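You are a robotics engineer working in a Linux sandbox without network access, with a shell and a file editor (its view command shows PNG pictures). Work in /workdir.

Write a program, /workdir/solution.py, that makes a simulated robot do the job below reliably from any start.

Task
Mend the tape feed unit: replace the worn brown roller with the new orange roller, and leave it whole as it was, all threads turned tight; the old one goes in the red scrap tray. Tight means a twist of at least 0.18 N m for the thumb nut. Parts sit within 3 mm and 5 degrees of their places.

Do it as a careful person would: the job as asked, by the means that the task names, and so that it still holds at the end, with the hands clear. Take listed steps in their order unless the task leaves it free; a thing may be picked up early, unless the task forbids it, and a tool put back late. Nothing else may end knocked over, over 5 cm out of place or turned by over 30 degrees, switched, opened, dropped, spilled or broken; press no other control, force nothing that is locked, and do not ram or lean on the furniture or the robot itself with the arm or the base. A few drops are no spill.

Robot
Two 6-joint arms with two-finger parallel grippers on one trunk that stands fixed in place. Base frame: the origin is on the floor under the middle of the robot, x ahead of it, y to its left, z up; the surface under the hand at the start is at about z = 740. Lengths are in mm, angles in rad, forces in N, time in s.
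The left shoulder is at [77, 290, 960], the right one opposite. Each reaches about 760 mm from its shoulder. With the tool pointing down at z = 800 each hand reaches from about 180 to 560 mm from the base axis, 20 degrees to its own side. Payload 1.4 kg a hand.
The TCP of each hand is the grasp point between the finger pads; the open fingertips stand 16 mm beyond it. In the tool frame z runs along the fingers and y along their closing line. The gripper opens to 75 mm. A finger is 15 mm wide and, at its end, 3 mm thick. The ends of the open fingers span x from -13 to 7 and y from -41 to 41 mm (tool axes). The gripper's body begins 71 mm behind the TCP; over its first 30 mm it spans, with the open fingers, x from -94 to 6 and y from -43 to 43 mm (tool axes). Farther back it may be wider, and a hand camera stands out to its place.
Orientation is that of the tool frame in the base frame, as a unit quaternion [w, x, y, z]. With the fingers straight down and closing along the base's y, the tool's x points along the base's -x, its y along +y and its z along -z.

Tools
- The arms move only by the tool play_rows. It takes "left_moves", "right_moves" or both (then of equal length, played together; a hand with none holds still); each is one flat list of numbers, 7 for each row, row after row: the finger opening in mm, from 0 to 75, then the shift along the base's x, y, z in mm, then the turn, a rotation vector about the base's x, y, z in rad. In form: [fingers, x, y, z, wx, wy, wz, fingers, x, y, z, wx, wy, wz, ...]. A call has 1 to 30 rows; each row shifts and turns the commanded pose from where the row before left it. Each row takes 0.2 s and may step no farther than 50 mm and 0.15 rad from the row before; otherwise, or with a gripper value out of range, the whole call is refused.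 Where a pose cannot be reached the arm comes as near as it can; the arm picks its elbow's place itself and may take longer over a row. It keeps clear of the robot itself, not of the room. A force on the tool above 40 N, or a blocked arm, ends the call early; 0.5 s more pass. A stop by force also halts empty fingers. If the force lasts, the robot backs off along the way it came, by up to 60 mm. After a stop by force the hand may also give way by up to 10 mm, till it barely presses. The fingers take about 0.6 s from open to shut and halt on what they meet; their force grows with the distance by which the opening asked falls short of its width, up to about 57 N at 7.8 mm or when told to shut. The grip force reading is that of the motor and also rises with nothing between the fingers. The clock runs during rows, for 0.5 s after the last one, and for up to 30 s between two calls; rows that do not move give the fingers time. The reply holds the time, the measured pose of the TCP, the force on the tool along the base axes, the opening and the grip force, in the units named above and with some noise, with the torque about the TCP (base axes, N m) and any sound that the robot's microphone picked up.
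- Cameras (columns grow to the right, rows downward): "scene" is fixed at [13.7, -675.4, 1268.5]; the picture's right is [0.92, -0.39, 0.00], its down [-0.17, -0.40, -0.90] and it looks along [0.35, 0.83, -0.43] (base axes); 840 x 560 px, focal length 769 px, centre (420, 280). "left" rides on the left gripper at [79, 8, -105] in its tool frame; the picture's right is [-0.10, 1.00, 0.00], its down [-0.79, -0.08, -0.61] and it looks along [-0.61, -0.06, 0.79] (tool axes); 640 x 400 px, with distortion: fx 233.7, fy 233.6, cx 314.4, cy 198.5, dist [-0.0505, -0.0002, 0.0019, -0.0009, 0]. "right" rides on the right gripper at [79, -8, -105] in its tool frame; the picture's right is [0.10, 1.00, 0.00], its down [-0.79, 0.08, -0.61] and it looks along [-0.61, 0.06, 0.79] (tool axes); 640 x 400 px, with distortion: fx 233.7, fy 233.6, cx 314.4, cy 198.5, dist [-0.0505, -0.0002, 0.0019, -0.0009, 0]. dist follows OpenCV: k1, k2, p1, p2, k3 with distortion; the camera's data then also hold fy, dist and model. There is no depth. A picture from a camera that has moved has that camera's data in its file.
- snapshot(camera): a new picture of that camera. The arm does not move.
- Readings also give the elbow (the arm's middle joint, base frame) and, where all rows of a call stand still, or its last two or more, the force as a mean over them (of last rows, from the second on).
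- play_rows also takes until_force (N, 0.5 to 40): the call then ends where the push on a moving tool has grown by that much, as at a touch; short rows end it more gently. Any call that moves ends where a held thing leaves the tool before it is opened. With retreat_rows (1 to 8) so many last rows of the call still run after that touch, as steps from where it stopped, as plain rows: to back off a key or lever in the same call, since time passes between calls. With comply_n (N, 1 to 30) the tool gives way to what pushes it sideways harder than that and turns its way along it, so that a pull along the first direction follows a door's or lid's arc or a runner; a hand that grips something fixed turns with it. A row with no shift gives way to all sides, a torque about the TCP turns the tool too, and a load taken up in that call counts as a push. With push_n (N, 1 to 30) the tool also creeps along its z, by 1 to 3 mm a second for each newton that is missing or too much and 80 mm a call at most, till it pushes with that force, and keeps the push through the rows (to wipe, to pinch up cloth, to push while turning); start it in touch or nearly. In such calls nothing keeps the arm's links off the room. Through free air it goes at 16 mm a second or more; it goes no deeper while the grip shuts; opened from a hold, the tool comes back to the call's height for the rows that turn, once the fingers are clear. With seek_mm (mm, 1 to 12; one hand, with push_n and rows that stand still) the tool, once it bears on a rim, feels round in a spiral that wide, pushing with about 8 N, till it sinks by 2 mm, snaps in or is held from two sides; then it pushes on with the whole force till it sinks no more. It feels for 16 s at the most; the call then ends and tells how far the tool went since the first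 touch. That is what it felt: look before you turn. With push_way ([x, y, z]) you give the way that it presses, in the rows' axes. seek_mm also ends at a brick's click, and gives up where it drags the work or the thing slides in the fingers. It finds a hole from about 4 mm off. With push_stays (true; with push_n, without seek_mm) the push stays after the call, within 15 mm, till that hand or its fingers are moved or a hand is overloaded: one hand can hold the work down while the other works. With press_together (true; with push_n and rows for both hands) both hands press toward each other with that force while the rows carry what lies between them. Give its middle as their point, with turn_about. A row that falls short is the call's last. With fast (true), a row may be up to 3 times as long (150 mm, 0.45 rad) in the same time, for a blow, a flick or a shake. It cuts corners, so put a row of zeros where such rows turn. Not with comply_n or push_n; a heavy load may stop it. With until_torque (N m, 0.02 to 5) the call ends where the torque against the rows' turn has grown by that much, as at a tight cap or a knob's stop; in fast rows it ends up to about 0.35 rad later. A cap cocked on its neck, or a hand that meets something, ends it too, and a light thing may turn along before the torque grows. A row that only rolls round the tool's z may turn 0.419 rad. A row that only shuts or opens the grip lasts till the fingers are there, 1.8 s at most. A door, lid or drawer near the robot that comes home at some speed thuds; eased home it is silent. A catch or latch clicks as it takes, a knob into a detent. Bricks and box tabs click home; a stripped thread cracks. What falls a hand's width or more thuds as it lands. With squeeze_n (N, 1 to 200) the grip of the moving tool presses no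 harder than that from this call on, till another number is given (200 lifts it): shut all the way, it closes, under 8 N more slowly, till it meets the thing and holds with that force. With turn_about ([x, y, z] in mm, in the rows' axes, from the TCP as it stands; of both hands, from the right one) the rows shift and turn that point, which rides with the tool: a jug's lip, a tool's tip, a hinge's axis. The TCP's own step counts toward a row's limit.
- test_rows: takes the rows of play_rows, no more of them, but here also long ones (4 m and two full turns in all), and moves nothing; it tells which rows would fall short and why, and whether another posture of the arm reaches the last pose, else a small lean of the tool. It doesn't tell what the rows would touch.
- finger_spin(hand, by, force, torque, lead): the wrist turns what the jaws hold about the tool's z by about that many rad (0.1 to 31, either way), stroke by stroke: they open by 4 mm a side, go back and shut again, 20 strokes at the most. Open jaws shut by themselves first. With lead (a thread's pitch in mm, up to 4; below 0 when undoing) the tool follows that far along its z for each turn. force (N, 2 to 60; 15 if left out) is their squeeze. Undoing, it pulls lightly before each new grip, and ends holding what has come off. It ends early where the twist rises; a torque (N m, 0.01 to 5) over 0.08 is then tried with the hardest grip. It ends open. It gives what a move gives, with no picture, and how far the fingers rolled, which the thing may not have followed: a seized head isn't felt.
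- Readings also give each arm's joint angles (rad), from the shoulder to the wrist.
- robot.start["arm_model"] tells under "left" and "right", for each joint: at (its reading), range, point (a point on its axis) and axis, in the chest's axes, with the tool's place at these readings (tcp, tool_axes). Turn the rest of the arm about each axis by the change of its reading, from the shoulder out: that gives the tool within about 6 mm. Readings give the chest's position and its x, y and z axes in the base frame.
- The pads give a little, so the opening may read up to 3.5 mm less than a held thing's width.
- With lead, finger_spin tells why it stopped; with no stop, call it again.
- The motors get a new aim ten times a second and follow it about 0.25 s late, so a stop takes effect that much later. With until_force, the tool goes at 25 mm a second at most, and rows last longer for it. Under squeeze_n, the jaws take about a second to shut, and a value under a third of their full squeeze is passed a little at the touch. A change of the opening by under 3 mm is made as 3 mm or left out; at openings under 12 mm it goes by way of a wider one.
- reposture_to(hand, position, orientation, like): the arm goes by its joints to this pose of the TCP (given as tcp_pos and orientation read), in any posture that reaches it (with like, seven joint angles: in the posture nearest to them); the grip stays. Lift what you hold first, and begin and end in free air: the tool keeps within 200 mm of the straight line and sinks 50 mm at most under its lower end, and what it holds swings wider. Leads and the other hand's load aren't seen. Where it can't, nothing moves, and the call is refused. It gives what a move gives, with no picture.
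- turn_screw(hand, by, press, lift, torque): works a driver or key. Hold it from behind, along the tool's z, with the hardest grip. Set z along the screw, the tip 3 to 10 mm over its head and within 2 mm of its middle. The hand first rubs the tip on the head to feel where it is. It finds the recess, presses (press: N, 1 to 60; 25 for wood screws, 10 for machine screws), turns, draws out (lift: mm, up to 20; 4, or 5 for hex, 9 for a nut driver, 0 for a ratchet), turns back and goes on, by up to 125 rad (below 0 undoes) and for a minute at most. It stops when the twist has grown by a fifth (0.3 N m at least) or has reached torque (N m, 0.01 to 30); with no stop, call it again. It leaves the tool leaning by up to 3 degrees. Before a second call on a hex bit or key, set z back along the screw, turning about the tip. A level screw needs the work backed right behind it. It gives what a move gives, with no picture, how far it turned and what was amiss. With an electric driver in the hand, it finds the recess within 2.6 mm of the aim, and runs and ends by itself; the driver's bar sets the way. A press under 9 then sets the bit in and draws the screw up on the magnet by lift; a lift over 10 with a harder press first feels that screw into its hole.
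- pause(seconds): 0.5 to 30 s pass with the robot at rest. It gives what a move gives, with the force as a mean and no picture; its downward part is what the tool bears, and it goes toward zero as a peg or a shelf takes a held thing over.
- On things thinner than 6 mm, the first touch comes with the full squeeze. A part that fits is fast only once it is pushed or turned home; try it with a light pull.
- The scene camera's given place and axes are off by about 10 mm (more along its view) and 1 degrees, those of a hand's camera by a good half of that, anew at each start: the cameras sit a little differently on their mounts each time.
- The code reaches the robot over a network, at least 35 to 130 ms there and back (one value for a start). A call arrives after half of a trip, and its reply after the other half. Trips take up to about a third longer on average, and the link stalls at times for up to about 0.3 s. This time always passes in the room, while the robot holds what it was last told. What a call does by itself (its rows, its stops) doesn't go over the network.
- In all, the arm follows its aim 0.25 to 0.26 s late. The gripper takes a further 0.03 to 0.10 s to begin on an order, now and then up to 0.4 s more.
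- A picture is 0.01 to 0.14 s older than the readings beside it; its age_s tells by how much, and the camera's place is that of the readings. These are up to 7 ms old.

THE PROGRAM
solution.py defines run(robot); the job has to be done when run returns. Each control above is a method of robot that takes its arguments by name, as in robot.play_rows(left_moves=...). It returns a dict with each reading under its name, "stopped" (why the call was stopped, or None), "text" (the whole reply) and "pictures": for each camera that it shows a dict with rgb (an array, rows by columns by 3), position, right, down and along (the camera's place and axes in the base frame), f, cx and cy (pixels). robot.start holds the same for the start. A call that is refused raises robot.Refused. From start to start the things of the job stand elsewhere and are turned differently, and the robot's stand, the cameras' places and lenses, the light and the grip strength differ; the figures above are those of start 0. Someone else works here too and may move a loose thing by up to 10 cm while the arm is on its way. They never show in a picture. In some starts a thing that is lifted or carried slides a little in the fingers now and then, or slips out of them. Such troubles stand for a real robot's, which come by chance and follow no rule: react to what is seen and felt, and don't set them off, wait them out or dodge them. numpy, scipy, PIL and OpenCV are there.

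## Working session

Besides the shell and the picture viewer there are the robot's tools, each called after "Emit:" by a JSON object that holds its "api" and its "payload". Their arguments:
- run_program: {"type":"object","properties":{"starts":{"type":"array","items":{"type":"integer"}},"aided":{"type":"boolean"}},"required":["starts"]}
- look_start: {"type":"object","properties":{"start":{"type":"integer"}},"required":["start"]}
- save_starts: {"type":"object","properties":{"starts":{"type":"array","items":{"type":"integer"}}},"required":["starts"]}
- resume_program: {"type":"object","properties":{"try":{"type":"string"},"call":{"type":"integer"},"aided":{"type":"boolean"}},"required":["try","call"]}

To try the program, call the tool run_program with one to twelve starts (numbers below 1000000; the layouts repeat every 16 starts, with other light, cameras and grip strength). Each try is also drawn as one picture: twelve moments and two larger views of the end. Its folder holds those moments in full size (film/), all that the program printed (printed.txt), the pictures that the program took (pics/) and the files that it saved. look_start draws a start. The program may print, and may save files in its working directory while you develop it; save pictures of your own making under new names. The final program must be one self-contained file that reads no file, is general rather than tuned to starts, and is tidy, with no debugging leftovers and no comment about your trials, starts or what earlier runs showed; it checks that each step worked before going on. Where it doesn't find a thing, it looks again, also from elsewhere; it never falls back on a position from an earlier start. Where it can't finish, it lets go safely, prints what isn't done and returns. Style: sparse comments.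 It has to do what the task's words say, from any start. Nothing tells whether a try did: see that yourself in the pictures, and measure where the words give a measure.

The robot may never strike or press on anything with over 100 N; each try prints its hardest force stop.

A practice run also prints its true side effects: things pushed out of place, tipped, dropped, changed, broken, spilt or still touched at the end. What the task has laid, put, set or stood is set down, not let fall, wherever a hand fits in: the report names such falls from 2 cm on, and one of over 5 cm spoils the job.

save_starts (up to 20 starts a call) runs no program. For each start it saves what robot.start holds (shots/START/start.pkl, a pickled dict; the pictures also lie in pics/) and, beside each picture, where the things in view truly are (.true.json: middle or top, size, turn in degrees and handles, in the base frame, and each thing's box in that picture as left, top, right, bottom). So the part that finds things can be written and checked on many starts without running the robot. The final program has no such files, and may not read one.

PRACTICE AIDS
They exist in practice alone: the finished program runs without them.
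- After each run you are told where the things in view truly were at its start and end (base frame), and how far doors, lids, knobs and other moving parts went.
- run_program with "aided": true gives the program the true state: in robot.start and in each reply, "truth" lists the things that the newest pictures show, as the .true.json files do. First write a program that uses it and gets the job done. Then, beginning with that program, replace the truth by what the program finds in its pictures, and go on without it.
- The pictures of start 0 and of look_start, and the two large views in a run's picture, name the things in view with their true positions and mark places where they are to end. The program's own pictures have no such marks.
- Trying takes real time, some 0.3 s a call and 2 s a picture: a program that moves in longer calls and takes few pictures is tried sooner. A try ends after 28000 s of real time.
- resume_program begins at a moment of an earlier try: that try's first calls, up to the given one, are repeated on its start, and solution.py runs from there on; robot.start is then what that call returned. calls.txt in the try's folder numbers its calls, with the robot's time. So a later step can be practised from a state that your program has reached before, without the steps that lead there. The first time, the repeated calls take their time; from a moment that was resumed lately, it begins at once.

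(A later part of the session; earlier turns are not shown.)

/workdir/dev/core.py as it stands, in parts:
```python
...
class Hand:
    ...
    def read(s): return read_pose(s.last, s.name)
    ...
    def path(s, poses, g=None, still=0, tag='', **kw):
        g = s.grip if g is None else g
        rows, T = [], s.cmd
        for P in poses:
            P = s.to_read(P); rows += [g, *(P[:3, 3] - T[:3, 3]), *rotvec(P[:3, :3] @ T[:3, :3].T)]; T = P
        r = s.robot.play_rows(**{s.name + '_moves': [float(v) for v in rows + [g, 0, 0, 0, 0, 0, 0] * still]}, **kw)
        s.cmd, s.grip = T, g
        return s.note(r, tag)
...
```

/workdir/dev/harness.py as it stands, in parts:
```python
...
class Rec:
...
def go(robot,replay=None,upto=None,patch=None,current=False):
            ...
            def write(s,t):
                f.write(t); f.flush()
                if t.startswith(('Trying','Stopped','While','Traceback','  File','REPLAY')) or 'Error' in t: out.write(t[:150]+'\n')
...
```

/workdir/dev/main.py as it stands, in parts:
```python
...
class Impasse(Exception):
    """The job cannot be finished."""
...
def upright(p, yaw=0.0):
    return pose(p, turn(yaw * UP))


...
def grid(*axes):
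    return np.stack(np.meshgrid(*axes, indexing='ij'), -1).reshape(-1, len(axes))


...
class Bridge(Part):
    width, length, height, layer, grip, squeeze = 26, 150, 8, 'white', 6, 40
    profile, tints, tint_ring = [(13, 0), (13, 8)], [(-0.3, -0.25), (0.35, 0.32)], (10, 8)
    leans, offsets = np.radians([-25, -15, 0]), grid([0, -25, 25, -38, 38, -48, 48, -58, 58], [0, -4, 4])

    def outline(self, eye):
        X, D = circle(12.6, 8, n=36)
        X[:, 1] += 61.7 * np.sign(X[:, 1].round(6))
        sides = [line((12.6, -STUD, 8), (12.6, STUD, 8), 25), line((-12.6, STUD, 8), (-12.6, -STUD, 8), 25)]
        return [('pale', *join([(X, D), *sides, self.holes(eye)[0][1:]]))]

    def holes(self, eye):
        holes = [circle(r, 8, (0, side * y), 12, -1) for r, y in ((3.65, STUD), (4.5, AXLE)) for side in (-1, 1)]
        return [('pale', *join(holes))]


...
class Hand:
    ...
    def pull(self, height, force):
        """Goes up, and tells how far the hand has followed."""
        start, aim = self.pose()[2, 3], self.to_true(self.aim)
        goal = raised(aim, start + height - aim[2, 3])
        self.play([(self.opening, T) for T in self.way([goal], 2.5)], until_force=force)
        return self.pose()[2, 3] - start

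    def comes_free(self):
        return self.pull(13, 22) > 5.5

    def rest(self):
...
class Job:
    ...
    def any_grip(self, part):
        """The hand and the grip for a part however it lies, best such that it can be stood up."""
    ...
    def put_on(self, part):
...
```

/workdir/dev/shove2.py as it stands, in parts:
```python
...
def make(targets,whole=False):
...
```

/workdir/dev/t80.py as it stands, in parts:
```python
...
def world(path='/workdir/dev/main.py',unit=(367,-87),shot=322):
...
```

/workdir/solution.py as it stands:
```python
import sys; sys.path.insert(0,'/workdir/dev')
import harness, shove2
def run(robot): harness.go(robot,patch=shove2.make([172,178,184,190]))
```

Emit:
{"api": "run_program", "payload": {"starts": [336,338,339,340,341,345,351,342], "aided": true}}

```text
start 336: the program ran to its end; ended at 491 s after 289 calls; force stops 0; side effects: none; picture: runs/078_start336/film.png
truly, at the start (base frame, mm): blue pinch roller middle [367.0, -53.0, 794.0], turned -90.0 degrees; orange roller middle [273.0, 4.0, 751.0], turned 21.0 degrees; bearing bridge middle [367.0, -37.0, 814.0], turned -90.0 degrees; thumb nut middle [367.0, 25.0, 826.0], turned -90.0 degrees; thumb nut middle [367.0, -99.0, 826.0], turned -90.0 degrees; worn brown roller middle [367.0, -20.0, 791.0], turned -90.0 degrees; red scrap tray inside top [417.0, 263.0, 744.0], turned -87.0 degrees; red scrap tray middle [417.0, 263.0, 757.0], turned -87.0 degrees; leaflet middle [566.0, -110.0, 873.0], turned -94.0 degrees
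truly, at the end (base frame, mm): blue pinch roller middle [367.0, -53.0, 794.0], turned -90.0 degrees; orange roller middle [273.0, 4.0, 751.0], turned 21.0 degrees; bearing bridge middle [367.0, -37.0, 814.0], turned -90.0 degrees; thumb nut middle [334.0, 109.0, 748.0], turned -68.0 degrees; thumb nut middle [335.0, -187.0, 748.0], turned -88.0 degrees; worn brown roller middle [367.0, -20.0, 791.0], turned -90.0 degrees; red scrap tray inside top [417.0, 263.0, 744.0], turned -87.0 degrees; red scrap tray middle [417.0, 263.0, 757.0], turned -87.0 degrees; leaflet middle [566.0, -110.0, 873.0], turned -94.0 degrees
Trying again: the bridge slipped out of the fingers.
Trying: shoved to 178.0 [180.0, -145.0, 744.0] -1 #157
Trying: nudged to [180.0, -173.0, 744.0] 171 #175
Trying: nudged to [180.0, -199.0, 744.0] 162 #189
Trying: nudged to [188.0, -220.0, 744.0] -39 #203
Trying: nudged to [213.0, -242.0, 744.0] 138 #218
Trying: nudged to [238.0, -263.0, 744.0] 140 #234
Trying: back at [367.0, -37.0, 814.0] #288
Stopped, because probe over. Not done: tell which roller is the worn one; put the worn roller in the scrap tray; put the orange roller on; put the bri

start 338: the program ran to its end; ended at 199 s after 94 calls; force stops 0; side effects: feed nut1 on the floor; picture: runs/078_start338/film.png
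truly, at the start (base frame, mm): blue pinch roller middle [367.0, 47.0, 794.0], turned -90.0 degrees; orange roller middle [226.0, 15.0, 751.0], turned 153.0 degrees; bearing bridge middle [367.0, 63.0, 814.0], turned -90.0 degrees; thumb nut middle [367.0, 125.0, 826.0], turned -90.0 degrees; thumb nut middle [367.0, 1.0, 826.0], turned -90.0 degrees; worn brown roller middle [367.0, 80.0, 791.0], turned -90.0 degrees; red scrap tray inside top [417.0, 363.0, 744.0], turned -87.0 degrees; red scrap tray middle [417.0, 363.0, 757.0], turned -87.0 degrees; leaflet middle [660.0, -12.0, 873.0], turned -86.0 degrees
truly, at the end (base frame, mm): blue pinch roller middle [367.0, 47.0, 794.0], turned -90.0 degrees; orange roller middle [226.0, 15.0, 751.0], turned 153.0 degrees; bearing bridge middle [367.0, 63.0, 814.0], turned -90.0 degrees; thumb nut middle [367.0, 125.0, 826.0], turned -90.0 degrees; worn brown roller middle [367.0, 80.0, 791.0], turned -90.0 degrees; red scrap tray inside top [417.0, 363.0, 744.0], turned -87.0 degrees; red scrap tray middle [417.0, 363.0, 757.0], turned -87.0 degrees
Trying again: the fingers missed the thumb nut.
Stopped, because the thumb nut is nowhere to be seen. Not done: take the first thumb nut off; take the second thumb nut off; take the bridge off; tell

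start 339: the program ran to its end; ended at 926 s after 483 calls; force stops 0; side effects: feed bridge is still touched; picture: runs/078_start339/film.png
truly, at the start (base frame, mm): blue pinch roller middle [367.0, -103.0, 794.0], turned -90.0 degrees; orange roller middle [237.0, -138.0, 751.0], turned 128.0 degrees; bearing bridge middle [367.0, -87.0, 814.0], turned -90.0 degrees; thumb nut middle [367.0, -25.0, 826.0], turned -90.0 degrees; thumb nut middle [367.0, -149.0, 826.0], turned -90.0 degrees; worn brown roller middle [367.0, -70.0, 791.0], turned -90.0 degrees; red scrap tray inside top [417.0, 213.0, 744.0], turned -87.0 degrees; red scrap tray middle [417.0, 213.0, 757.0], turned -87.0 degrees; leaflet middle [648.0, -213.0, 873.0], turned -97.0 degrees
truly, at the end (base frame, mm): blue pinch roller middle [367.0, -103.0, 794.0], turned -90.0 degrees; orange roller middle [237.0, -138.0, 751.0], turned 128.0 degrees; thumb nut middle [339.0, 56.0, 748.0], turned 36.0 degrees; thumb nut middle [336.0, -238.0, 748.0], turned 173.0 degrees; worn brown roller middle [367.0, -70.0, 791.0], turned -90.0 degrees; red scrap tray inside top [417.0, 213.0, 744.0], turned -87.0 degrees; red scrap tray middle [417.0, 213.0, 757.0], turned -87.0 degrees; leaflet middle [648.0, -213.0, 873.0], turned -97.0 degrees
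Trying: shoved to 172.0 [169.0, -23.0, 744.0] 1 #163
Trying: nudged to [169.0, -23.0, 744.0] 4 #169
Trying again: no hand gets at the bridge.
Trying again: no hand gets at the bridge.
Trying: nudged to [169.0, -23.0, 744.0] -177 #184
Trying: nudged to [167.0, -53.0, 744.0] -171 #197
Trying: nudged to [167.0, -53.0, 744.0] 7 #200
Trying: nudged to [164.0, -32.0, 744.0] 5 #217
Trying: nudged to [164.0, -32.0, 744.0] 7 #219
Trying again: no hand gets at the bridge.
Trying again: no hand gets at the bridge.
Trying again: no hand gets at the bridge.
Trying: nudged to [164.0, -32.0, 744.0] -173 #243
Trying again: no hand gets at the bridge.
Trying: nudged to [164.0, -32.0, 744.0] 5 #250
Trying: nudged to [166.0, -68.0, 744.0] -174 #265
Trying: nudged to [170.0, -103.0, 744.0] 6 #280
Trying: nudged to [168.0, -73.0, 744.0] 16 #295
Trying: nudged to [173.0, -42.0, 744.0] 16 #315
Trying: nudged to [178.0, -22.0, 744.0] 34 #333
Trying: nudged to [173.0, -5.0, 744.0] 52 #351
Trying: nudged to [173.0, -5.0, 744.0] 53 #365
Trying: nudged to [164.0, 7.0, 744.0] 73 #381
Trying: nudged to [148.0, 26.0, 744.0] 74 #415
Trying again: the bridge cannot be picked.
Stopped, because the bridge is nowhere to be seen. Not done: tell which roller is the worn one; put the worn roller in the scrap tray; put the orange

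start 340: the program ran to its end; ended at 523 s after 281 calls; force stops 0; side effects: none; picture: runs/078_start340/film.png
truly, at the start (base frame, mm): blue pinch roller middle [367.0, -3.0, 794.0], turned -90.0 degrees; orange roller middle [284.0, -74.0, 751.0], turned -79.0 degrees; bearing bridge middle [367.0, 13.0, 814.0], turned -90.0 degrees; thumb nut middle [367.0, 75.0, 826.0], turned -90.0 degrees; thumb nut middle [367.0, -49.0, 826.0], turned -90.0 degrees; worn brown roller middle [367.0, 30.0, 791.0], turned -90.0 degrees; red scrap tray inside top [417.0, 313.0, 744.0], turned -87.0 degrees; red scrap tray middle [417.0, 313.0, 757.0], turned -87.0 degrees; leaflet middle [659.0, 129.0, 873.0], turned -88.0 degrees
truly, at the end (base frame, mm): blue pinch roller middle [367.0, -3.0, 794.0], turned -90.0 degrees; orange roller middle [284.0, -74.0, 751.0], turned -79.0 degrees; bearing bridge middle [158.0, -50.0, 744.0], turned -168.0 degrees; thumb nut middle [339.0, 162.0, 748.0], turned -71.0 degrees; thumb nut middle [336.0, -138.0, 748.0], turned -97.0 degrees; worn brown roller middle [367.0, 30.0, 791.0], turned -90.0 degrees; red scrap tray inside top [417.0, 313.0, 744.0], turned -87.0 degrees; red scrap tray middle [417.0, 313.0, 757.0], turned -87.0 degrees
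Trying: shoved to 172.0 [173.0, 59.0, 744.0] -179 #157
Trying: nudged to [175.0, 25.0, 744.0] 170 #174
Trying: nudged to [174.0, -4.0, 744.0] 160 #187
Trying: nudged to [174.0, -26.0, 744.0] 142 #201
Trying: nudged to [168.0, -42.0, 744.0] 119 #218
Stopped, because the bridge is nowhere to be seen. Not done: tell which roller is the worn one; put the worn roller in the scrap tray; put the orange

start 341: the program ran to its end; ended at 424 s after 256 calls; force stops 0; side effects: none; picture: runs/078_start341/film.png
truly, at the start (base frame, mm): blue pinch roller middle [367.0, -103.0, 794.0], turned -90.0 degrees; orange roller middle [273.0, -149.0, 751.0], turned 33.0 degrees; bearing bridge middle [367.0, -87.0, 814.0], turned -90.0 degrees; thumb nut middle [367.0, -25.0, 826.0], turned -90.0 degrees; thumb nut middle [367.0, -149.0, 826.0], turned -90.0 degrees; worn brown roller middle [367.0, -70.0, 791.0], turned -90.0 degrees; red scrap tray inside top [417.0, 213.0, 744.0], turned -87.0 degrees; red scrap tray middle [417.0, 213.0, 757.0], turned -87.0 degrees; leaflet middle [684.0, -154.0, 873.0], turned -78.0 degrees
truly, at the end (base frame, mm): blue pinch roller middle [367.0, -103.0, 794.0], turned -90.0 degrees; orange roller middle [273.0, -149.0, 751.0], turned 33.0 degrees; bearing bridge middle [367.0, -87.0, 814.0], turned -90.0 degrees; thumb nut middle [339.0, 61.0, 748.0], turned -59.0 degrees; thumb nut middle [338.0, -236.0, 748.0], turned 106.0 degrees; worn brown roller middle [367.0, -70.0, 791.0], turned -90.0 degrees; red scrap tray inside top [417.0, 213.0, 744.0], turned -87.0 degrees; red scrap tray middle [417.0, 213.0, 757.0], turned -87.0 degrees
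Trying: shoved to 178.0 [182.0, -25.0, 744.0] 1 #146
Trying: nudged to [186.0, -56.0, 744.0] 168 #162
Trying: nudged to [183.0, -84.0, 744.0] 161 #174
Trying: nudged to [192.0, -101.0, 744.0] 142 #189
Trying: nudged to [221.0, -117.0, 744.0] -40 #204
Trying: back at [367.0, -87.0, 814.0] #255
Stopped, because probe over. Not done: tell which roller is the worn one; put the worn roller in the scrap tray; put the orange roller on; put the bri

start 345: the program ran to its end; ended at 583 s after 340 calls; force stops 0; side effects: none; picture: runs/078_start345/film.png
truly, at the start (base frame, mm): blue pinch roller middle [367.0, -53.0, 794.0], turned -90.0 degrees; orange roller middle [274.0, -220.0, 751.0], turned 95.0 degrees; bearing bridge middle [367.0, -37.0, 814.0], turned -90.0 degrees; thumb nut middle [367.0, 25.0, 826.0], turned -90.0 degrees; thumb nut middle [367.0, -99.0, 826.0], turned -90.0 degrees; worn brown roller middle [367.0, -20.0, 791.0], turned -90.0 degrees; red scrap tray inside top [417.0, 263.0, 744.0], turned -87.0 degrees; red scrap tray middle [417.0, 263.0, 757.0], turned -87.0 degrees; leaflet middle [642.0, -138.0, 873.0], turned -83.0 degrees
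truly, at the end (base frame, mm): blue pinch roller middle [367.0, -53.0, 794.0], turned -90.0 degrees; orange roller middle [274.0, -220.0, 751.0], turned 95.0 degrees; bearing bridge middle [367.0, -37.0, 814.0], turned -90.0 degrees; thumb nut middle [338.0, 114.0, 748.0], turned 109.0 degrees; thumb nut middle [368.0, -201.0, 748.0], turned 62.0 degrees; worn brown roller middle [367.0, -20.0, 791.0], turned -90.0 degrees; red scrap tray inside top [417.0, 263.0, 744.0], turned -87.0 degrees; red scrap tray middle [417.0, 263.0, 757.0], turned -87.0 degrees; leaflet middle [642.0, -138.0, 873.0], turned -83.0 degrees
Trying: shoved to 178.0 [179.0, -35.0, 744.0] 7 #169
Trying: nudged to [180.0, -1.0, 744.0] 16 #191
Trying: nudged to [186.0, 16.0, 744.0] -149 #208
Trying: nudged to [184.0, 30.0, 744.0] 48 #227
Trying: nudged to [180.0, 43.0, 744.0] 61 #243
Trying: nudged to [192.0, 71.0, 744.0] 65 #257
Trying: nudged to [208.0, 105.0, 744.0] 63 #272
Trying: nudged to [221.0, 130.0, 744.0] 65 #287
Trying: back at [367.0, -37.0, 814.0] #339
Stopped, because probe over. Not done: tell which roller is the worn one; put the worn roller in the scrap tray; put the orange roller on; put the bri

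start 351: the program ran to its end; ended at 520 s after 311 calls; force stops 0; side effects: none; picture: runs/078_start351/film.png
truly, at the start (base frame, mm): blue pinch roller middle [367.0, 47.0, 794.0], turned -90.0 degrees; orange roller middle [215.0, 18.0, 751.0], turned -36.0 degrees; bearing bridge middle [367.0, 63.0, 814.0], turned -90.0 degrees; thumb nut middle [367.0, 125.0, 826.0], turned -90.0 degrees; thumb nut middle [367.0, 1.0, 826.0], turned -90.0 degrees; worn brown roller middle [367.0, 80.0, 791.0], turned -90.0 degrees; red scrap tray inside top [417.0, 363.0, 744.0], turned -87.0 degrees; red scrap tray middle [417.0, 363.0, 757.0], turned -87.0 degrees; leaflet middle [656.0, 37.0, 873.0], turned -79.0 degrees
truly, at the end (base frame, mm): blue pinch roller middle [367.0, 47.0, 794.0], turned -90.0 degrees; orange roller middle [216.0, 17.0, 751.0], turned -36.0 degrees; bearing bridge middle [367.0, 64.0, 814.0], turned -90.0 degrees; thumb nut middle [336.0, 203.0, 748.0], turned -62.0 degrees; thumb nut middle [336.0, -88.0, 748.0], turned 161.0 degrees; worn brown roller middle [367.0, 80.0, 791.0], turned -90.0 degrees; red scrap tray inside top [417.0, 363.0, 744.0], turned -87.0 degrees; red scrap tray middle [417.0, 363.0, 757.0], turned -87.0 degrees
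Trying: shoved to 190.0 [189.0, 154.0, 744.0] 174 #180
Trying: nudged to [197.0, 139.0, 744.0] 161 #199
Trying: nudged to [199.0, 119.0, 744.0] 151 #214
Trying: nudged to [193.0, 90.0, 744.0] 146 #228
Trying: nudged to [189.0, 75.0, 744.0] -48 #241
Trying: nudged to [210.0, 48.0, 744.0] 129 #256
Trying: back at [367.0, 64.0, 814.0] #310
Stopped, because probe over. Not done: tell which roller is the worn one; put the worn roller in the scrap tray; put the orange roller on; put the bri

start 342: the program ran to its end; ended at 254 s after 156 calls; force stops 0; side effects: none; picture: runs/078_start342/film.png
truly, at the start (base frame, mm): blue pinch roller middle [417.0, -53.0, 794.0], turned -90.0 degrees; orange roller middle [352.0, -196.0, 751.0], turned -86.0 degrees; bearing bridge middle [417.0, -37.0, 814.0], turned -90.0 degrees; thumb nut middle [417.0, 25.0, 826.0], turned -90.0 degrees; thumb nut middle [417.0, -99.0, 826.0], turned -90.0 degrees; worn brown roller middle [417.0, -20.0, 791.0], turned -90.0 degrees; red scrap tray inside top [467.0, 263.0, 744.0], turned -87.0 degrees; red scrap tray middle [467.0, 263.0, 757.0], turned -87.0 degrees
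truly, at the end (base frame, mm): blue pinch roller middle [417.0, -53.0, 794.0], turned -90.0 degrees; orange roller middle [352.0, -196.0, 751.0], turned -86.0 degrees; bearing bridge middle [417.0, -37.0, 814.0], turned -90.0 degrees; thumb nut middle [387.0, 111.0, 748.0], turned -74.0 degrees; thumb nut middle [432.0, -203.0, 748.0], turned -91.0 degrees; worn brown roller middle [417.0, -20.0, 791.0], turned -90.0 degrees; red scrap tray inside top [467.0, 263.0, 744.0], turned -87.0 degrees; red scrap tray middle [467.0, 263.0, 757.0], turned -87.0 degrees
Trying: shove ended: the left hand fell short
Trying: shoved to 228.0 [314.0, -36.0, 744.0] 179 #118
Trying: back at [417.0, -37.0, 814.0] #154
Stopped, because probe over. Not done: tell which roller is the worn one; put the worn roller in the scrap tray; put the orange roller on; put the bri
```

```bash
cd /workdir && cp dev/main_074.py solution.py; grep -v "spot" runs/078_start338/details.txt | awk '/#1[0-9] /{f=1} f' | head -60 | cut -c1-210
```

```text
#10 look look_at_unit<reach_in<unscrew unit 0.98(0.94)/0.76 sighted True shift [-9.6  8.1  0.7] [ 2.2 -0.2  1.7]
#11 17.9 l move<reach_in pad [356.6   6.4 851.8] yaw -150 F [ 3.5 -2.2  0.7] tq -0.05 g 40.1  
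#12 look look_at_unit<reach_in<unscrew unit 0.97(0.96)/0.68 sighted True shift [-7.4  8.2  0.6] [2.4 0.2 1.7]
#13 19.2 l move<reach_in pad [356.9   3.7 831.8] yaw -150 F [-0.9 -0.3  1.8] tq -0.04 g 40.1  
     lift 0.16 nut 0.94(0.94)/1.00 err [0.  0.5 0.2] tilt 0/0
#14 20.4 l shut<unscrew pad [354.9   7.3 830.6] yaw -150 F [ 3.  -3.7  1.1] tq -0.03 g 24.9  
#15 23.0 l unscrew<take_off pad [355.3  12.2 831.8] yaw 69 F [ -4.6   6.8 -12.4] tq -0.1 g 24.9  
#16 26.5 l shut<unscrew pad [353.9   6.8 831.9] yaw -150 F [ 0.3 -0.8  3.2] tq 0.01 g 24.5  
#17 29.1 l unscrew<take_off pad [355.6  13.6 833.4] yaw 70 F [-1.   4.3 -8. ] tq -0.09 g 24.3  
#18 32.7 l shut<unscrew pad [354.9   7.3 831.9] yaw -150 F [-5.5  2.7  0.2] tq 0.02 g 24.3  
#19 35.4 l unscrew<take_off pad [355.7  12.3 833.7] yaw 70 F [ 4.1 -0.8 -7.4] tq -0.05 g 24.3  
#20 39.0 l shut<unscrew pad [354.    6.9 832.1] yaw -150 F [-4.9  3.5 -0.1] tq 0.04 g 24.9  
#21 41.6 l unscrew<take_off pad [355.6  13.1 833.8] yaw 69 F [-1.3  4.  -8.6] tq -0.1 g 24.9  
#22 45.1 l shut<unscrew pad [354.9   7.4 832.5] yaw -150 F [ 0.8 -1.6  2.8] tq 0.08 g 24.5  
#23 47.7 l unscrew<take_off pad [355.5  12.8 834.4] yaw 70 F [  0.    2.1 -11.7] tq -0.12 g 24.5  
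#24 51.3 l shut<unscrew pad [354.5   7.1 833.1] yaw -150 F [-5.2  4.3 -1.1] tq 0.07 g 24.1  
#25 53.9 l unscrew<take_off pad [355.1  12.2 835. ] yaw 70 F [  0.2   4.1 -11.5] tq -0.06 g 24.1  
#26 55.0 l pull<comes_free pad [354.9  12.7 836.5] yaw 70 F [ -7.1  13.3 -23.7] tq -0.04 g 24.1  
#27 58.6 l shut<unscrew pad [354.    6.5 833.2] yaw -149 F [-5.3  4.5 -0.2] tq 0.0 g 24.7  
#28 61.2 l unscrew<take_off pad [355.9  12.6 835.4] yaw 69 F [ -0.1   2.8 -10.9] tq -0.07 g 24.7  
#29 62.6 l pull<comes_free pad [355.4  14.4 834.8] yaw 70 F [ 0.2  0.4 -3.9] tq 0.0 g 24.7 stopped in row 3 (left hand): the force on the tool changed by as much as was asked; the commanded pose now li 
#30 66.2 l shut<unscrew pad [353.7   6.  836.8] yaw -150 F [-5.2  5.3  0.8] tq -0.03 g 24.9  
#31 68.8 l unscrew<take_off pad [355.9  12.6 838.7] yaw 69 F [ 5.2  0.4 -8.7] tq -0.09 g 24.9  
#32 70.2 l pull<comes_free pad [355.9  15.  837.8] yaw 70 F [ 2.  -0.8 -2.5] tq -0.01 g 24.9 stopped in row 4 (left hand): the force on the tool changed by as much as was asked; the commanded pose now li 
#33 73.6 l shut<unscrew pad [354.1   6.8 837.3] yaw -150 F [-5.8  4.6  0.5] tq 0.07 g 24.5  
#34 76.2 l unscrew<take_off pad [355.7  12.3 839. ] yaw 69 F [  1.2   2.5 -10.3] tq -0.08 g 24.3  
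#35 77.8 l pull<comes_free pad [355.8  14.4 838.4] yaw 69 F [ 0.6 -0.1 -3.4] tq -0.02 g 24.3 stopped in row 4 (left hand): the force on the tool changed by as much as was asked; the commanded pose now li 
#36 81.3 l shut<unscrew pad [354.3   6.5 838.9] yaw -150 F [-0.1 -0.8  2.7] tq 0.04 g 24.3  
#37 83.9 l unscrew<take_off pad [357.5   5.8 845.9] yaw 70 F [ 1.7 -0.6  0.3] tq -0.05 g 25.3  
#38 84.9 l pull<comes_free pad [357.7   6.1 845.9] yaw 70 F [0.  1.2 0.1] tq -0.03 g 0.0 stopped in row 1 (left hand): the held thing left the tool; the commanded pose is now the measured one 
#39 88.8 l shut<unscrew pad [356.2   5.1 838.2] yaw -150 F [-1.7  1.8  0.1] tq -0.01 g 0.0   heard: thud
#40 89.8 l release<shut pad [356.2   5.2 838. ] yaw -150 F [-2.5  2.2 -0.2] tq 0.04 g 40.1  
Trying again: the fingers missed the thumb nut.
#41 90.8 l move<recover pad [357.    5.3 864. ] yaw -150 F [-1.   0.9 -3.1] tq -0.02 g 40.1  
#42 look find<recover unit 0.97(0.96)/0.71 sighted True shift [-10.    6.4  -0.1] [2.4 0.  1.5]
     lift None nut 0.00(0.00)/0.00 
#43 96.4 l move<travel pad [356.    4.3 920.3] yaw -0 F [ 2.  -2.6  0. ] tq -0.06 g 40.1  
#44 look find<recover unit 0.95(0.92)/1.00 sighted True shift [-11.9   4.2  -1.6] [ 1.6 -0.4  2. ]
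     lift None nut 0.00(0.00)/0.00 
#45 100.7 l move<travel pad [386.7   5.4 921.5] yaw -97 F [-5.9  4.  -2. ] tq 0.06 g 40.1  
#46 look find<recover unit 1.00(0.98)/0.53 sighted True shift [-14.4   7.5  -0.6] [1.8 0.  1.9]
     lift None nut 0.00(0.00)/0.00 
#47 104.9 l move<travel pad [297.  133.5 916.7] yaw -1 F [ 3.1 -3.7  0.3] tq -0.02 g 40.1  
#48 look find<recover unit 0.96(0.88)/1.00 sighted True shift [-11.2   6.5  -0.7] [0.7 0.2 1.5]
     lift None nut 0.00(0.00)/0.00 
#49 109.7 l move<travel pad [ 294.6 -126.   924.5] yaw -0 F [-3.9  6.1 -2.4] tq -0.03 g 40.1  
#50 look find<recover  sighted False shift [-11.2   6.5  -0.7] [0.7 0.2 1.5]
#51 113.8 l move<travel pad [416.8   7.6 920.1] yaw -97 F [-5.8  4.9 -1.2] tq 0.04 g 40.1  
#52 look find<recover unit 1.00(0.96)/0.51 sighted True shift [-13.5   9.1  -0. ] [1.6 0.1 2.2]
     lift None nut 0.00(0.00)/0.00 
#53 118.4 l move<travel pad [310.4 129.9 969.6] yaw -0 F [ 4.1 -2.4  2. ] tq 0.0 g 40.1  
#54 look find<recover unit 0.99(0.95)/1.00 sighted True shift [-16.9   3.2  -1.3] [ 1.7 -1.   1.6]
     lift None nut 0.00(0.00)/0.00 
#55 121.1 l move<travel pad [383.5  59.8 974.1] yaw -0 F [-7.3  4.8 -2.4] tq -0.05 g 40.1  
#56 look find<recover unit 0.97(0.94)/0.47 sighted True shift [-12.7   4.1   0.3] [ 1.3 -0.   1.9]
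     lift None nut 0.00(0.00)/0.00 
#57 124.7 l move<travel pad [298.5 377.8 971.4] yaw 0 F [-1.6 -0.1 -0.3] tq 0.02 g 40.1  
#58 look find<recover  sighted False shift [-12.7   4.1   0.3] [ 1.3 -0.   1.9]
#59 127.3 l move<travel pad [243.1 198.1 972.5] yaw -0 F [-2.4  1.3 -2.1] tq -0.07 g 40.1  
#60 look find<recover unit 0.97(0.96)/0.96 sighted True shift [-14.6   3.1  -0. ] [ 1.7 -0.4  1.8]
```

```bash
cd /workdir && cat > dev/t92.py <<'E'
import sys; sys.path.insert(0,'/workdir/dev')
import numpy as np, t80
from multiprocessing import Pool
def one(a):
    y,w,leans=a
    m,j=t80.world('/workdir/dev/main.py',(367,63)); j.new.pose=j.new.seat; j.new.mounted=True
    j.bridge.leans=np.radians(leans)
    for x in range(160,240,7):
        j.bridge.pose=m.upright((x,y,m.TABLE),np.radians(w)); g=j.any_grip(j.bridge)
        if g: return f'{x}({np.degrees(g[2]):.0f},{g[3]:.0f})'
    return '-'
if __name__=='__main__':
    W=(-80,-60,-40,-20,0,20,40,60)
    with Pool(2) as p:
      for leans in ([-25,-15,0],[-25,-15,0,15,35]):
        for y in (0,80,180):
            print(leans,y,*[f'{w}:{r:13}' for w,r in zip(W,p.map(one,[(y,w,leans) for w in W]))],flush=True)
E
time OMP_NUM_THREADS=1 python dev/t92.py; awk '/#218 /,0' runs/078_start340/details.txt | cut -c1-190 | head -42; grep -n -A8 "#415" runs/078_start339/details.txt | head -30 | cut -c1-190; tail -12 runs/078_start339/details.txt | cut -c1-190
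```

```text
[-25, -15, 0] 0 -80:216(0,-58)    -60:209(-15,-58)  -40:202(-25,-58)  -20:209(0,58)     0:223(-15,0)    20:209(0,58)     40:202(-25,-58)  60:195(-25,-58) 
[-25, -15, 0] 80 -80:-             -60:195(-25,-58)  -40:202(-25,-58)  -20:209(0,58)     0:223(-15,0)    20:209(0,58)     40:202(-25,-58)  60:195(-25,-58) 
[-25, -15, 0] 180 -80:223(0,58)     -60:223(0,58)     -40:216(-15,-58)  -20:209(0,58)     0:223(-15,0)    20:209(0,58)     40:209(-25,-48)  60:209(-15,-58) 
[-25, -15, 0, 15, 35] 0 -80:160(35,0)     -60:160(15,58)    -40:160(35,48)    -20:188(35,58)    0:223(-15,0)    20:188(35,58)    40:160(35,58)    60:160(35,38)   
[-25, -15, 0, 15, 35] 80 -80:160(15,58)    -60:160(15,58)    -40:160(35,58)    -20:188(35,58)    0:223(-15,0)    20:195(15,58)    40:160(35,58)    60:160(15,58)   
[-25, -15, 0, 15, 35] 180 -80:160(35,25)    -60:160(35,25)    -40:160(35,58)    -20:188(35,58)    0:223(-15,0)    20:188(35,58)    40:160(35,48)    60:160(15,58)   
#218 look find<nudge<shift unit 1.00(0.97)/0.36 sighted True shift [-7.5 -7.6 -2.6] [ 1.3 -3.6 -2. ]
     spot bridge True [10] brid 0.75(0.71)/1.00 brid 0.66(0.58)/1.00 brid 0.66(0.56)/1.00 [-200.7  -58.7  -48.4] err [-1.7 -3.2 -8.4] tilt 0/0
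Trying: nudged to [168.0, -42.0, 744.0] 119 #218
#219 408.6 l move<travel pad [220.4  10.6 866.3] yaw -92 F [-4.   2.4 -0.9] tq 0.06 g 0.3  
#220 look nudge<shift<fetch unit 0.90(0.87)/0.46 sighted True shift [ -7.9 -10.7   0.9] [ 2.  -3.7 -1.4]
     spot bridge True [16] brid 0.75(0.71)/1.00 brid 0.69(0.64)/1.00 brid 0.69(0.62)/1.00 [-200.7  -58.2  -44. ] err [-1.7 -2.7 -4. ] tilt 0/0
#221 411.2 l move<nudge pad [222.7  10.2 779.8] yaw -92 F [-0.6 -0.6  2.2] tq 0.05 g 0.0  
#222 look nudge<shift<fetch unit 0.63(0.54)/0.56 sighted True shift [ -8.8 -10.2  -3.8] [ 1.6 -4.8 -1.9]
     spot bridge True [16] brid 0.81(0.77)/0.90 brid 0.78(0.73)/0.90 brid 0.78(0.69)/0.90 [-199.6  -58.8  -48.3] err [-0.6 -3.3 -8.3] tilt 0/0
#223 412.9 l move<nudge pad [223.2   9.8 747.7] yaw -92 F [-2.6  1.6  2.6] tq 0.05 g 0.0  
#224 413.8 l sink<nudge pad [223.2   9.6 744.7] yaw -92 F [-0.7  0.8  1.5] tq -0.01 g 0.0  
#225 414.6 l sink<nudge pad [223.5   9.8 743.5] yaw -92 F [-2.8  3.   6.3] tq -0.08 g 0.0  
#226 415.4 l sink<nudge pad [221.9   9.5 742.9] yaw -92 F [ 0.   2.3 12.8] tq -0.08 g 0.0  
#227 416.2 l sink<nudge pad [222.    9.2 743.4] yaw -92 F [1.6 0.2 6.4] tq -0.02 g 0.0  
#228 419.0 l nudge<shift pad [221.7 -23.7 744. ] yaw -91 F [-0.8  6.8  5.7] tq -0.03 g 0.0  
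#229 421.7 l move<nudge pad [222.3 -23.4 863.4] yaw -91 F [ 1.4  0.  -3.1] tq -0.03 g 0.0  
#230 422.7 l release<nudge pad [222.3 -23.3 864.1] yaw -91 F [-0.5  0.3 -2.6] tq 0.0 g 41.3  
#231 look find<nudge<shift unit 0.94(0.90)/0.54 sighted True shift [-5.4 -6.7 -2.9] [ 0.9 -3.7 -2.5]
     spot bridge False [18] brid 0.38(0.35)/1.00 brid 0.33(0.33)/0.88 brid 0.36(0.30)/0.83  
#232 427.3 l move<travel pad [239.6 -48.4 921. ] yaw -0 F [-2.1  4.6 -0.7] tq -0.06 g 41.3  
#233 look find<nudge<shift unit 0.81(0.75)/1.00 unit 0.81(0.79)/1.00 sighted True shift [-9.7 -5.  -6.5] [ 1.8 -3.8 -2. ]
     lift None [10] brid 0.40(0.38)/1.00 brid 0.28(0.25)/1.00 brid 0.28(0.23)/1.00 
     spot bridge False   
#234 431.8 l move<travel pad [240.1 -48.2 920.5] yaw -97 F [-2.6  3.5 -0.8] tq 0.04 g 41.3  
#235 look find<nudge<shift unit 1.00(0.97)/0.31 sighted False shift [-9.7 -5.  -6.5] [ 1.8 -3.8 -2. ]
     spot bridge False [9] brid 1.00(0.99)/0.48 brid 0.96(0.96)/0.52 brid 0.31(0.31)/1.00  
#236 436.2 l move<travel pad [239.   80.3 919.6] yaw -0 F [ 0.2 -2.4 -0.6] tq -0.06 g 41.3  
#237 look find<nudge<shift unit 0.84(0.80)/1.00 unit 0.84(0.83)/1.00 sighted True shift [-14.8 -10.9  -4. ] [ 2.5 -4.1 -2. ]
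     lift None [7] brid 0.68(0.64)/1.00 brid 0.15(0.11)/0.77 brid 0.00(0.00)/0.00 
     spot bridge False   
#238 440.6 l move<travel pad [241.4 -48.2 919.1] yaw -97 F [-2.2  4.2 -0.6] tq 0.04 g 41.3  
#239 look find<nudge<shift unit 1.00(0.96)/0.32 sighted False shift [-14.8 -10.9  -4. ] [ 2.5 -4.1 -2. ]
     spot bridge False [9] brid 0.88(0.87)/0.52 brid 0.82(0.81)/0.56 brid 0.40(0.39)/1.00  
#240 445.4 l move<travel pad [310.9 131.8 969.2] yaw -1 F [-5.9  2.7 -2.1] tq -0.02 g 41.3  
#241 look find<nudge<shift unit 0.94(0.88)/0.98 sighted True shift [-8.4 -7.9  0.6] [ 1.9 -2.7 -2.5]
     lift None [19] brid 0.56(0.56)/1.00 brid 0.26(0.26)/1.00 brid 0.25(0.24)/1.00 
     spot bridge False   
#242 447.8 l move<travel pad [383.7  60.1 969.3] yaw -0 F [-4.3  2.7 -2.1] tq -0.04 g 41.3  
#243 look find<nudge<shift unit 0.99(0.98)/0.83 sighted True shift [-8.  -8.6  0.6] [ 2.4 -2.2 -2.1]
     lift None [13] brid 0.62(0.62)/1.00 brid 0.37(0.35)/0.87 brid 0.38(0.33)/0.87 
     spot bridge False   
#244 451.7 l move<travel pad [298.9 380.7 970.5] yaw 0 F [-2.9 -0.6 -0.2] tq -0.03 g 41.3  
548:#415 look find<nudge<shift  sighted False shift [-9.1 -7.   6.1] [-1.2 -5.9  5.6]
549-     spot bridge True [7] brid 0.75(0.71)/1.00 brid 0.61(0.49)/1.00 brid 0.55(0.47)/1.00 [-213.5   93.8  -43. ] err [  5.5 -18.7  -3. ] tilt 0/0
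550:Trying: nudged to [148.0, 26.0, 744.0] 74 #415
551-Trying again: the bridge cannot be picked.
552-#416 797.0 l move<recover pad [398.7 150.4 970.1] yaw -68 F [ 4.  -2.6  1.5] tq -0.02 g 41.4  
553-#417 805.8 l move<travel pad [299.5 379.4 970.7] yaw -0 F [-5.1 -1.3 -2.9] tq 0.01 g 41.4  
554-#418 809.6 r move<travel pad [239.2 -27.6 863.8] yaw 90 F [-3.2 -3.7  0.1] tq 0.01 g 0.0  
555-#419 look nudge<shift<fetch unit 1.00(0.97)/0.55 sighted True shift [ 6.5 -1.  -0.9] [-1.2 -0.4  0.2]
556-     spot bridge False [18] brid 0.35(0.29)/0.90 brid 0.34(0.28)/0.90 brid 0.29(0.28)/0.84  
557-#420 812.5 r move<nudge pad [238.5 -28.4 779.7] yaw 90 F [-1.2 -0.4  2.3] tq 0.0 g 0.0  
558-#421 look nudge<shift<fetch unit 0.95(0.94)/0.61 sighted True shift [ 8.6 -3.9 -0.5] [-0.4 -0.   0.3]
#478 look find<nudge<shift  sighted False shift [-9.7 -6.7  6.7] [-1.2 -6.   5.7]
     spot bridge False [6] brid 0.74(0.72)/1.00 brid 0.68(0.66)/1.00 brid 0.00(0.00)/0.00  
#479 917.9 l move<travel pad [330.   -0.3 970. ] yaw -46 F [-5.1  4.2 -2.9] tq -0.01 g 41.4  
#480 look find<nudge<shift unit 0.97(0.94)/1.00 sighted True shift [-11.4  -9.3   6. ] [-1.6 -5.2  5.8]
     lift None [16] brid 0.56(0.52)/1.00 brid 0.40(0.39)/1.00 brid 0.25(0.24)/1.00 
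     spot bridge False   
#481 921.2 l move<travel pad [421.  213.5 882.1] yaw -90 F [-5.1  0.2  0.3] tq 0.04 g 41.4  
#482 look find<nudge<shift  sighted False shift [-11.4  -9.3   6. ] [-1.6 -5.2  5.8]
     spot bridge False [6] brid 0.83(0.83)/0.48 brid 0.75(0.75)/0.56 brid 0.00(0.00)/0.00  
Stopped, because the bridge is nowhere to be seen. Not done: tell which roller is the worn one; put the worn roller in the scrap tray; put the orange roller on; put the bridge back; screw th
#483 925.6 l move<travel pad [300.9 379.5 969.5] yaw -0 F [-3.6 -0.6 -1.6] tq 0.0 g 41.4  
wall 1372.6580245494843
real	0m45.193s
user	1m24.295s
sys	0m2.064s
```

```bash
cd /workdir && python - <<'E'
s=open('dev/main.py').read()
def rep(a,b):
    global s
    assert s.count(a)==1,a
    s=s.replace(a,b)
rep("    leans, offsets = np.radians([-25, -15, 0]), grid(","    leans, offsets = np.radians([-25, -15, 0, 15, 35]), grid(")
rep("        return self.pull(13, 22) > 5.5\n","        return self.pull(13, 22) > 5.5 or self.width < 5\n")
open('dev/main.py','w').write(s)
E
diff dev/main_074.py dev/main.py; awk 'length>120' dev/main.py
cat > solution.py <<'E'
import sys; sys.path.insert(0,'/workdir/dev')
import harness, shove2
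def run(robot): harness.go(robot,patch=shove2.make([174,174,180,186]))
E
```

```text
215c215
<     tilts, profile, tints = (0,), None, None
---
>     tilts, profile, tints = (0,), [], None
219c219,221
<         self.hull = np.vstack([circle(r, z)[0] for r, z in self.profile]) if self.round else self.corners()
---
>         self.end = (self.length - self.width) / 2
>         rings = [circle(r, z, (0, y))[0] for r, z in self.profile for y in {-self.end, self.end}]
>         self.hull = np.vstack(rings) if rings else self.corners()
336,337c338,339
<     tints, tint_ring = [(-0.3, -0.25), (0.35, 0.32)], (10, 8)
<     leans, offsets = np.radians([-25, -15, 0]), grid([0, -25, 25, -38, 38, -48, 48, -58, 58], [0, -4, 4])
---
>     profile, tints, tint_ring = [(13, 0), (13, 8)], [(-0.3, -0.25), (0.35, 0.32)], (10, 8)
>     leans, offsets = np.radians([-25, -15, 0, 15, 35]), grid([0, -25, 25, -38, 38, -48, 48, -58, 58], [0, -4, 4])
780c782
<         return self.pull(13, 22) > 5.5
---
>         return self.pull(13, 22) > 5.5 or self.width < 5
1320,1321c1322,1324
<         ways = circle(1, 0, n=12 if part.round else 2 if part.on_edge() else 4)[0] @ turn(-yaw_of(part.pose) * UP)
<         length = 32 if footing[2] < TABLE + 20 else 12
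---
>         length, count = (32, 12) if footing[2] < TABLE + 20 else (12, 12 if part.round else 4)
>         heading = upright((0, 0, 0), yaw_of(part.pose))
>         ways, end = apply(heading, circle(1, 0, n=2 if part.on_edge() else count)[0]), part.end * heading[:3, 1]
1336c1339,1340
<             tip, stroke = footing + (((X - footing) @ way).min() - 14) * way + 2 * UP, (14 + length) * way
---
>             rear = footing - np.sign(round(end @ way)) * end  # a slanting stroke swings the bridge's near end out
>             tip, stroke = rear + (((X - rear) @ way).min() - 14) * way + 2 * UP, (14 + length) * way
```

Emit:
{"api": "run_program", "payload": {"starts": [339,340,351,338], "aided": true}}

```text
start 339: the program ran to its end; ended at 454 s after 263 calls; force stops 0; side effects: none; picture: runs/079_start339/film.png
truly, at the start (base frame, mm): blue pinch roller middle [367.0, -103.0, 794.0], turned -90.0 degrees; orange roller middle [237.0, -138.0, 751.0], turned 128.0 degrees; bearing bridge middle [367.0, -87.0, 814.0], turned -90.0 degrees; thumb nut middle [367.0, -25.0, 826.0], turned -90.0 degrees; thumb nut middle [367.0, -149.0, 826.0], turned -90.0 degrees; worn brown roller middle [367.0, -70.0, 791.0], turned -90.0 degrees; red scrap tray inside top [417.0, 213.0, 744.0], turned -87.0 degrees; red scrap tray middle [417.0, 213.0, 757.0], turned -87.0 degrees; leaflet middle [648.0, -213.0, 873.0], turned -97.0 degrees
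truly, at the end (base frame, mm): blue pinch roller middle [367.0, -103.0, 794.0], turned -90.0 degrees; orange roller middle [237.0, -138.0, 751.0], turned 128.0 degrees; bearing bridge middle [367.0, -87.0, 814.0], turned -90.0 degrees; thumb nut middle [338.0, 56.0, 748.0], turned 37.0 degrees; thumb nut middle [337.0, -238.0, 748.0], turned 112.0 degrees; worn brown roller middle [367.0, -70.0, 791.0], turned -90.0 degrees; red scrap tray inside top [417.0, 213.0, 744.0], turned -87.0 degrees; red scrap tray middle [417.0, 213.0, 757.0], turned -87.0 degrees; leaflet middle [648.0, -213.0, 873.0], turned -97.0 degrees
Trying: shoved to 174.0 [172.0, -50.0, 744.0] 0 #150
Trying: nudged to [173.0, -83.0, 744.0] 170 #173
Trying: nudged to [179.0, -107.0, 744.0] 152 #189
Trying: nudged to [178.0, -122.0, 744.0] 138 #205
Trying: back at [367.0, -87.0, 814.0] #262
Stopped, because probe over. Not done: tell which roller is the worn one; put the worn roller in the scrap tray; put the orange roller on; put the bri

start 340: the program ran to its end; ended at 460 s after 267 calls; force stops 0; side effects: none; picture: runs/079_start340/film.png
truly, at the start (base frame, mm): blue pinch roller middle [367.0, -3.0, 794.0], turned -90.0 degrees; orange roller middle [284.0, -74.0, 751.0], turned -79.0 degrees; bearing bridge middle [367.0, 13.0, 814.0], turned -90.0 degrees; thumb nut middle [367.0, 75.0, 826.0], turned -90.0 degrees; thumb nut middle [367.0, -49.0, 826.0], turned -90.0 degrees; worn brown roller middle [367.0, 30.0, 791.0], turned -90.0 degrees; red scrap tray inside top [417.0, 313.0, 744.0], turned -87.0 degrees; red scrap tray middle [417.0, 313.0, 757.0], turned -87.0 degrees; leaflet middle [659.0, 129.0, 873.0], turned -88.0 degrees
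truly, at the end (base frame, mm): blue pinch roller middle [367.0, -3.0, 794.0], turned -90.0 degrees; orange roller middle [284.0, -74.0, 751.0], turned -79.0 degrees; bearing bridge middle [367.0, 13.0, 814.0], turned -90.0 degrees; thumb nut middle [341.0, 164.0, 748.0], turned -72.0 degrees; thumb nut middle [336.0, -138.0, 748.0], turned -96.0 degrees; worn brown roller middle [367.0, 30.0, 791.0], turned -90.0 degrees; red scrap tray inside top [417.0, 313.0, 744.0], turned -87.0 degrees; red scrap tray middle [417.0, 313.0, 757.0], turned -87.0 degrees
Trying: shoved to 174.0 [174.0, 58.0, 744.0] -177 #159
Trying: nudged to [173.0, 85.0, 744.0] 11 #177
Trying: nudged to [168.0, 114.0, 744.0] 20 #194
Trying: nudged to [170.0, 134.0, 744.0] 39 #212
Trying: back at [367.0, 13.0, 814.0] #266
Stopped, because probe over. Not done: tell which roller is the worn one; put the worn roller in the scrap tray; put the orange roller on; put the bri

start 351: the program ran to its end; ended at 370 s after 222 calls; force stops 0; side effects: none; picture: runs/079_start351/film.png
truly, at the start (base frame, mm): blue pinch roller middle [367.0, 47.0, 794.0], turned -90.0 degrees; orange roller middle [215.0, 18.0, 751.0], turned -36.0 degrees; bearing bridge middle [367.0, 63.0, 814.0], turned -90.0 degrees; thumb nut middle [367.0, 125.0, 826.0], turned -90.0 degrees; thumb nut middle [367.0, 1.0, 826.0], turned -90.0 degrees; worn brown roller middle [367.0, 80.0, 791.0], turned -90.0 degrees; red scrap tray inside top [417.0, 363.0, 744.0], turned -87.0 degrees; red scrap tray middle [417.0, 363.0, 757.0], turned -87.0 degrees; leaflet middle [656.0, 37.0, 873.0], turned -79.0 degrees
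truly, at the end (base frame, mm): blue pinch roller middle [367.0, 47.0, 794.0], turned -90.0 degrees; orange roller middle [215.0, 18.0, 751.0], turned -36.0 degrees; bearing bridge middle [367.0, 63.0, 814.0], turned -90.0 degrees; thumb nut middle [337.0, 204.0, 748.0], turned 106.0 degrees; thumb nut middle [336.0, -88.0, 748.0], turned 159.0 degrees; worn brown roller middle [367.0, 80.0, 791.0], turned -90.0 degrees; red scrap tray inside top [417.0, 363.0, 744.0], turned -87.0 degrees; red scrap tray middle [417.0, 363.0, 757.0], turned -87.0 degrees
Trying: shoved to 186.0 [185.0, 152.0, 744.0] -163 #146
Trying: nudged to [191.0, 170.0, 744.0] 34 #164
Trying: back at [367.0, 63.0, 814.0] #221
Stopped, because probe over. Not done: tell which roller is the worn one; put the worn roller in the scrap tray; put the orange roller on; put the bri

start 338: the program ran to its end; ended at 372 s after 231 calls; force stops 0; side effects: none; picture: runs/079_start338/film.png
truly, at the start (base frame, mm): blue pinch roller middle [367.0, 47.0, 794.0], turned -90.0 degrees; orange roller middle [226.0, 15.0, 751.0], turned 153.0 degrees; bearing bridge middle [367.0, 63.0, 814.0], turned -90.0 degrees; thumb nut middle [367.0, 125.0, 826.0], turned -90.0 degrees; thumb nut middle [367.0, 1.0, 826.0], turned -90.0 degrees; worn brown roller middle [367.0, 80.0, 791.0], turned -90.0 degrees; red scrap tray inside top [417.0, 363.0, 744.0], turned -87.0 degrees; red scrap tray middle [417.0, 363.0, 757.0], turned -87.0 degrees; leaflet middle [660.0, -12.0, 873.0], turned -86.0 degrees
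truly, at the end (base frame, mm): blue pinch roller middle [367.0, 47.0, 794.0], turned -90.0 degrees; orange roller middle [226.0, 15.0, 751.0], turned 153.0 degrees; bearing bridge middle [367.0, 63.0, 814.0], turned -90.0 degrees; thumb nut middle [341.0, 212.0, 748.0], turned -59.0 degrees; thumb nut middle [335.0, -88.0, 748.0], turned 161.0 degrees; worn brown roller middle [367.0, 80.0, 791.0], turned -90.0 degrees; red scrap tray inside top [417.0, 363.0, 744.0], turned -87.0 degrees; red scrap tray middle [417.0, 363.0, 757.0], turned -87.0 degrees
Trying: shoved to 186.0 [188.0, 161.0, 744.0] 1 #143
Trying: nudged to [191.0, 130.0, 744.0] 173 #161
Trying: nudged to [198.0, 112.0, 744.0] 157 #175
Trying: back at [367.0, 63.0, 814.0] #230
Stopped, because probe over. Not done: tell which roller is the worn one; put the worn roller in the scrap tray; put the orange roller on; put the bri
```

```bash
cd /workdir && cp dev/main.py dev/main_079.py && cat > solution.py <<'E'
import sys; sys.path.insert(0,'/workdir/dev')
import harness, drops
def patch(m,rec):
    drops.make({'bridge':0.9},4)(m,rec)
    def probe(s):
        s.put_on(s.bridge); raise m.Impasse('probe over')
    m.Job.tell_rollers_apart=probe
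def run(robot): harness.go(robot,patch=patch)
E
```

```text
(no output)
```

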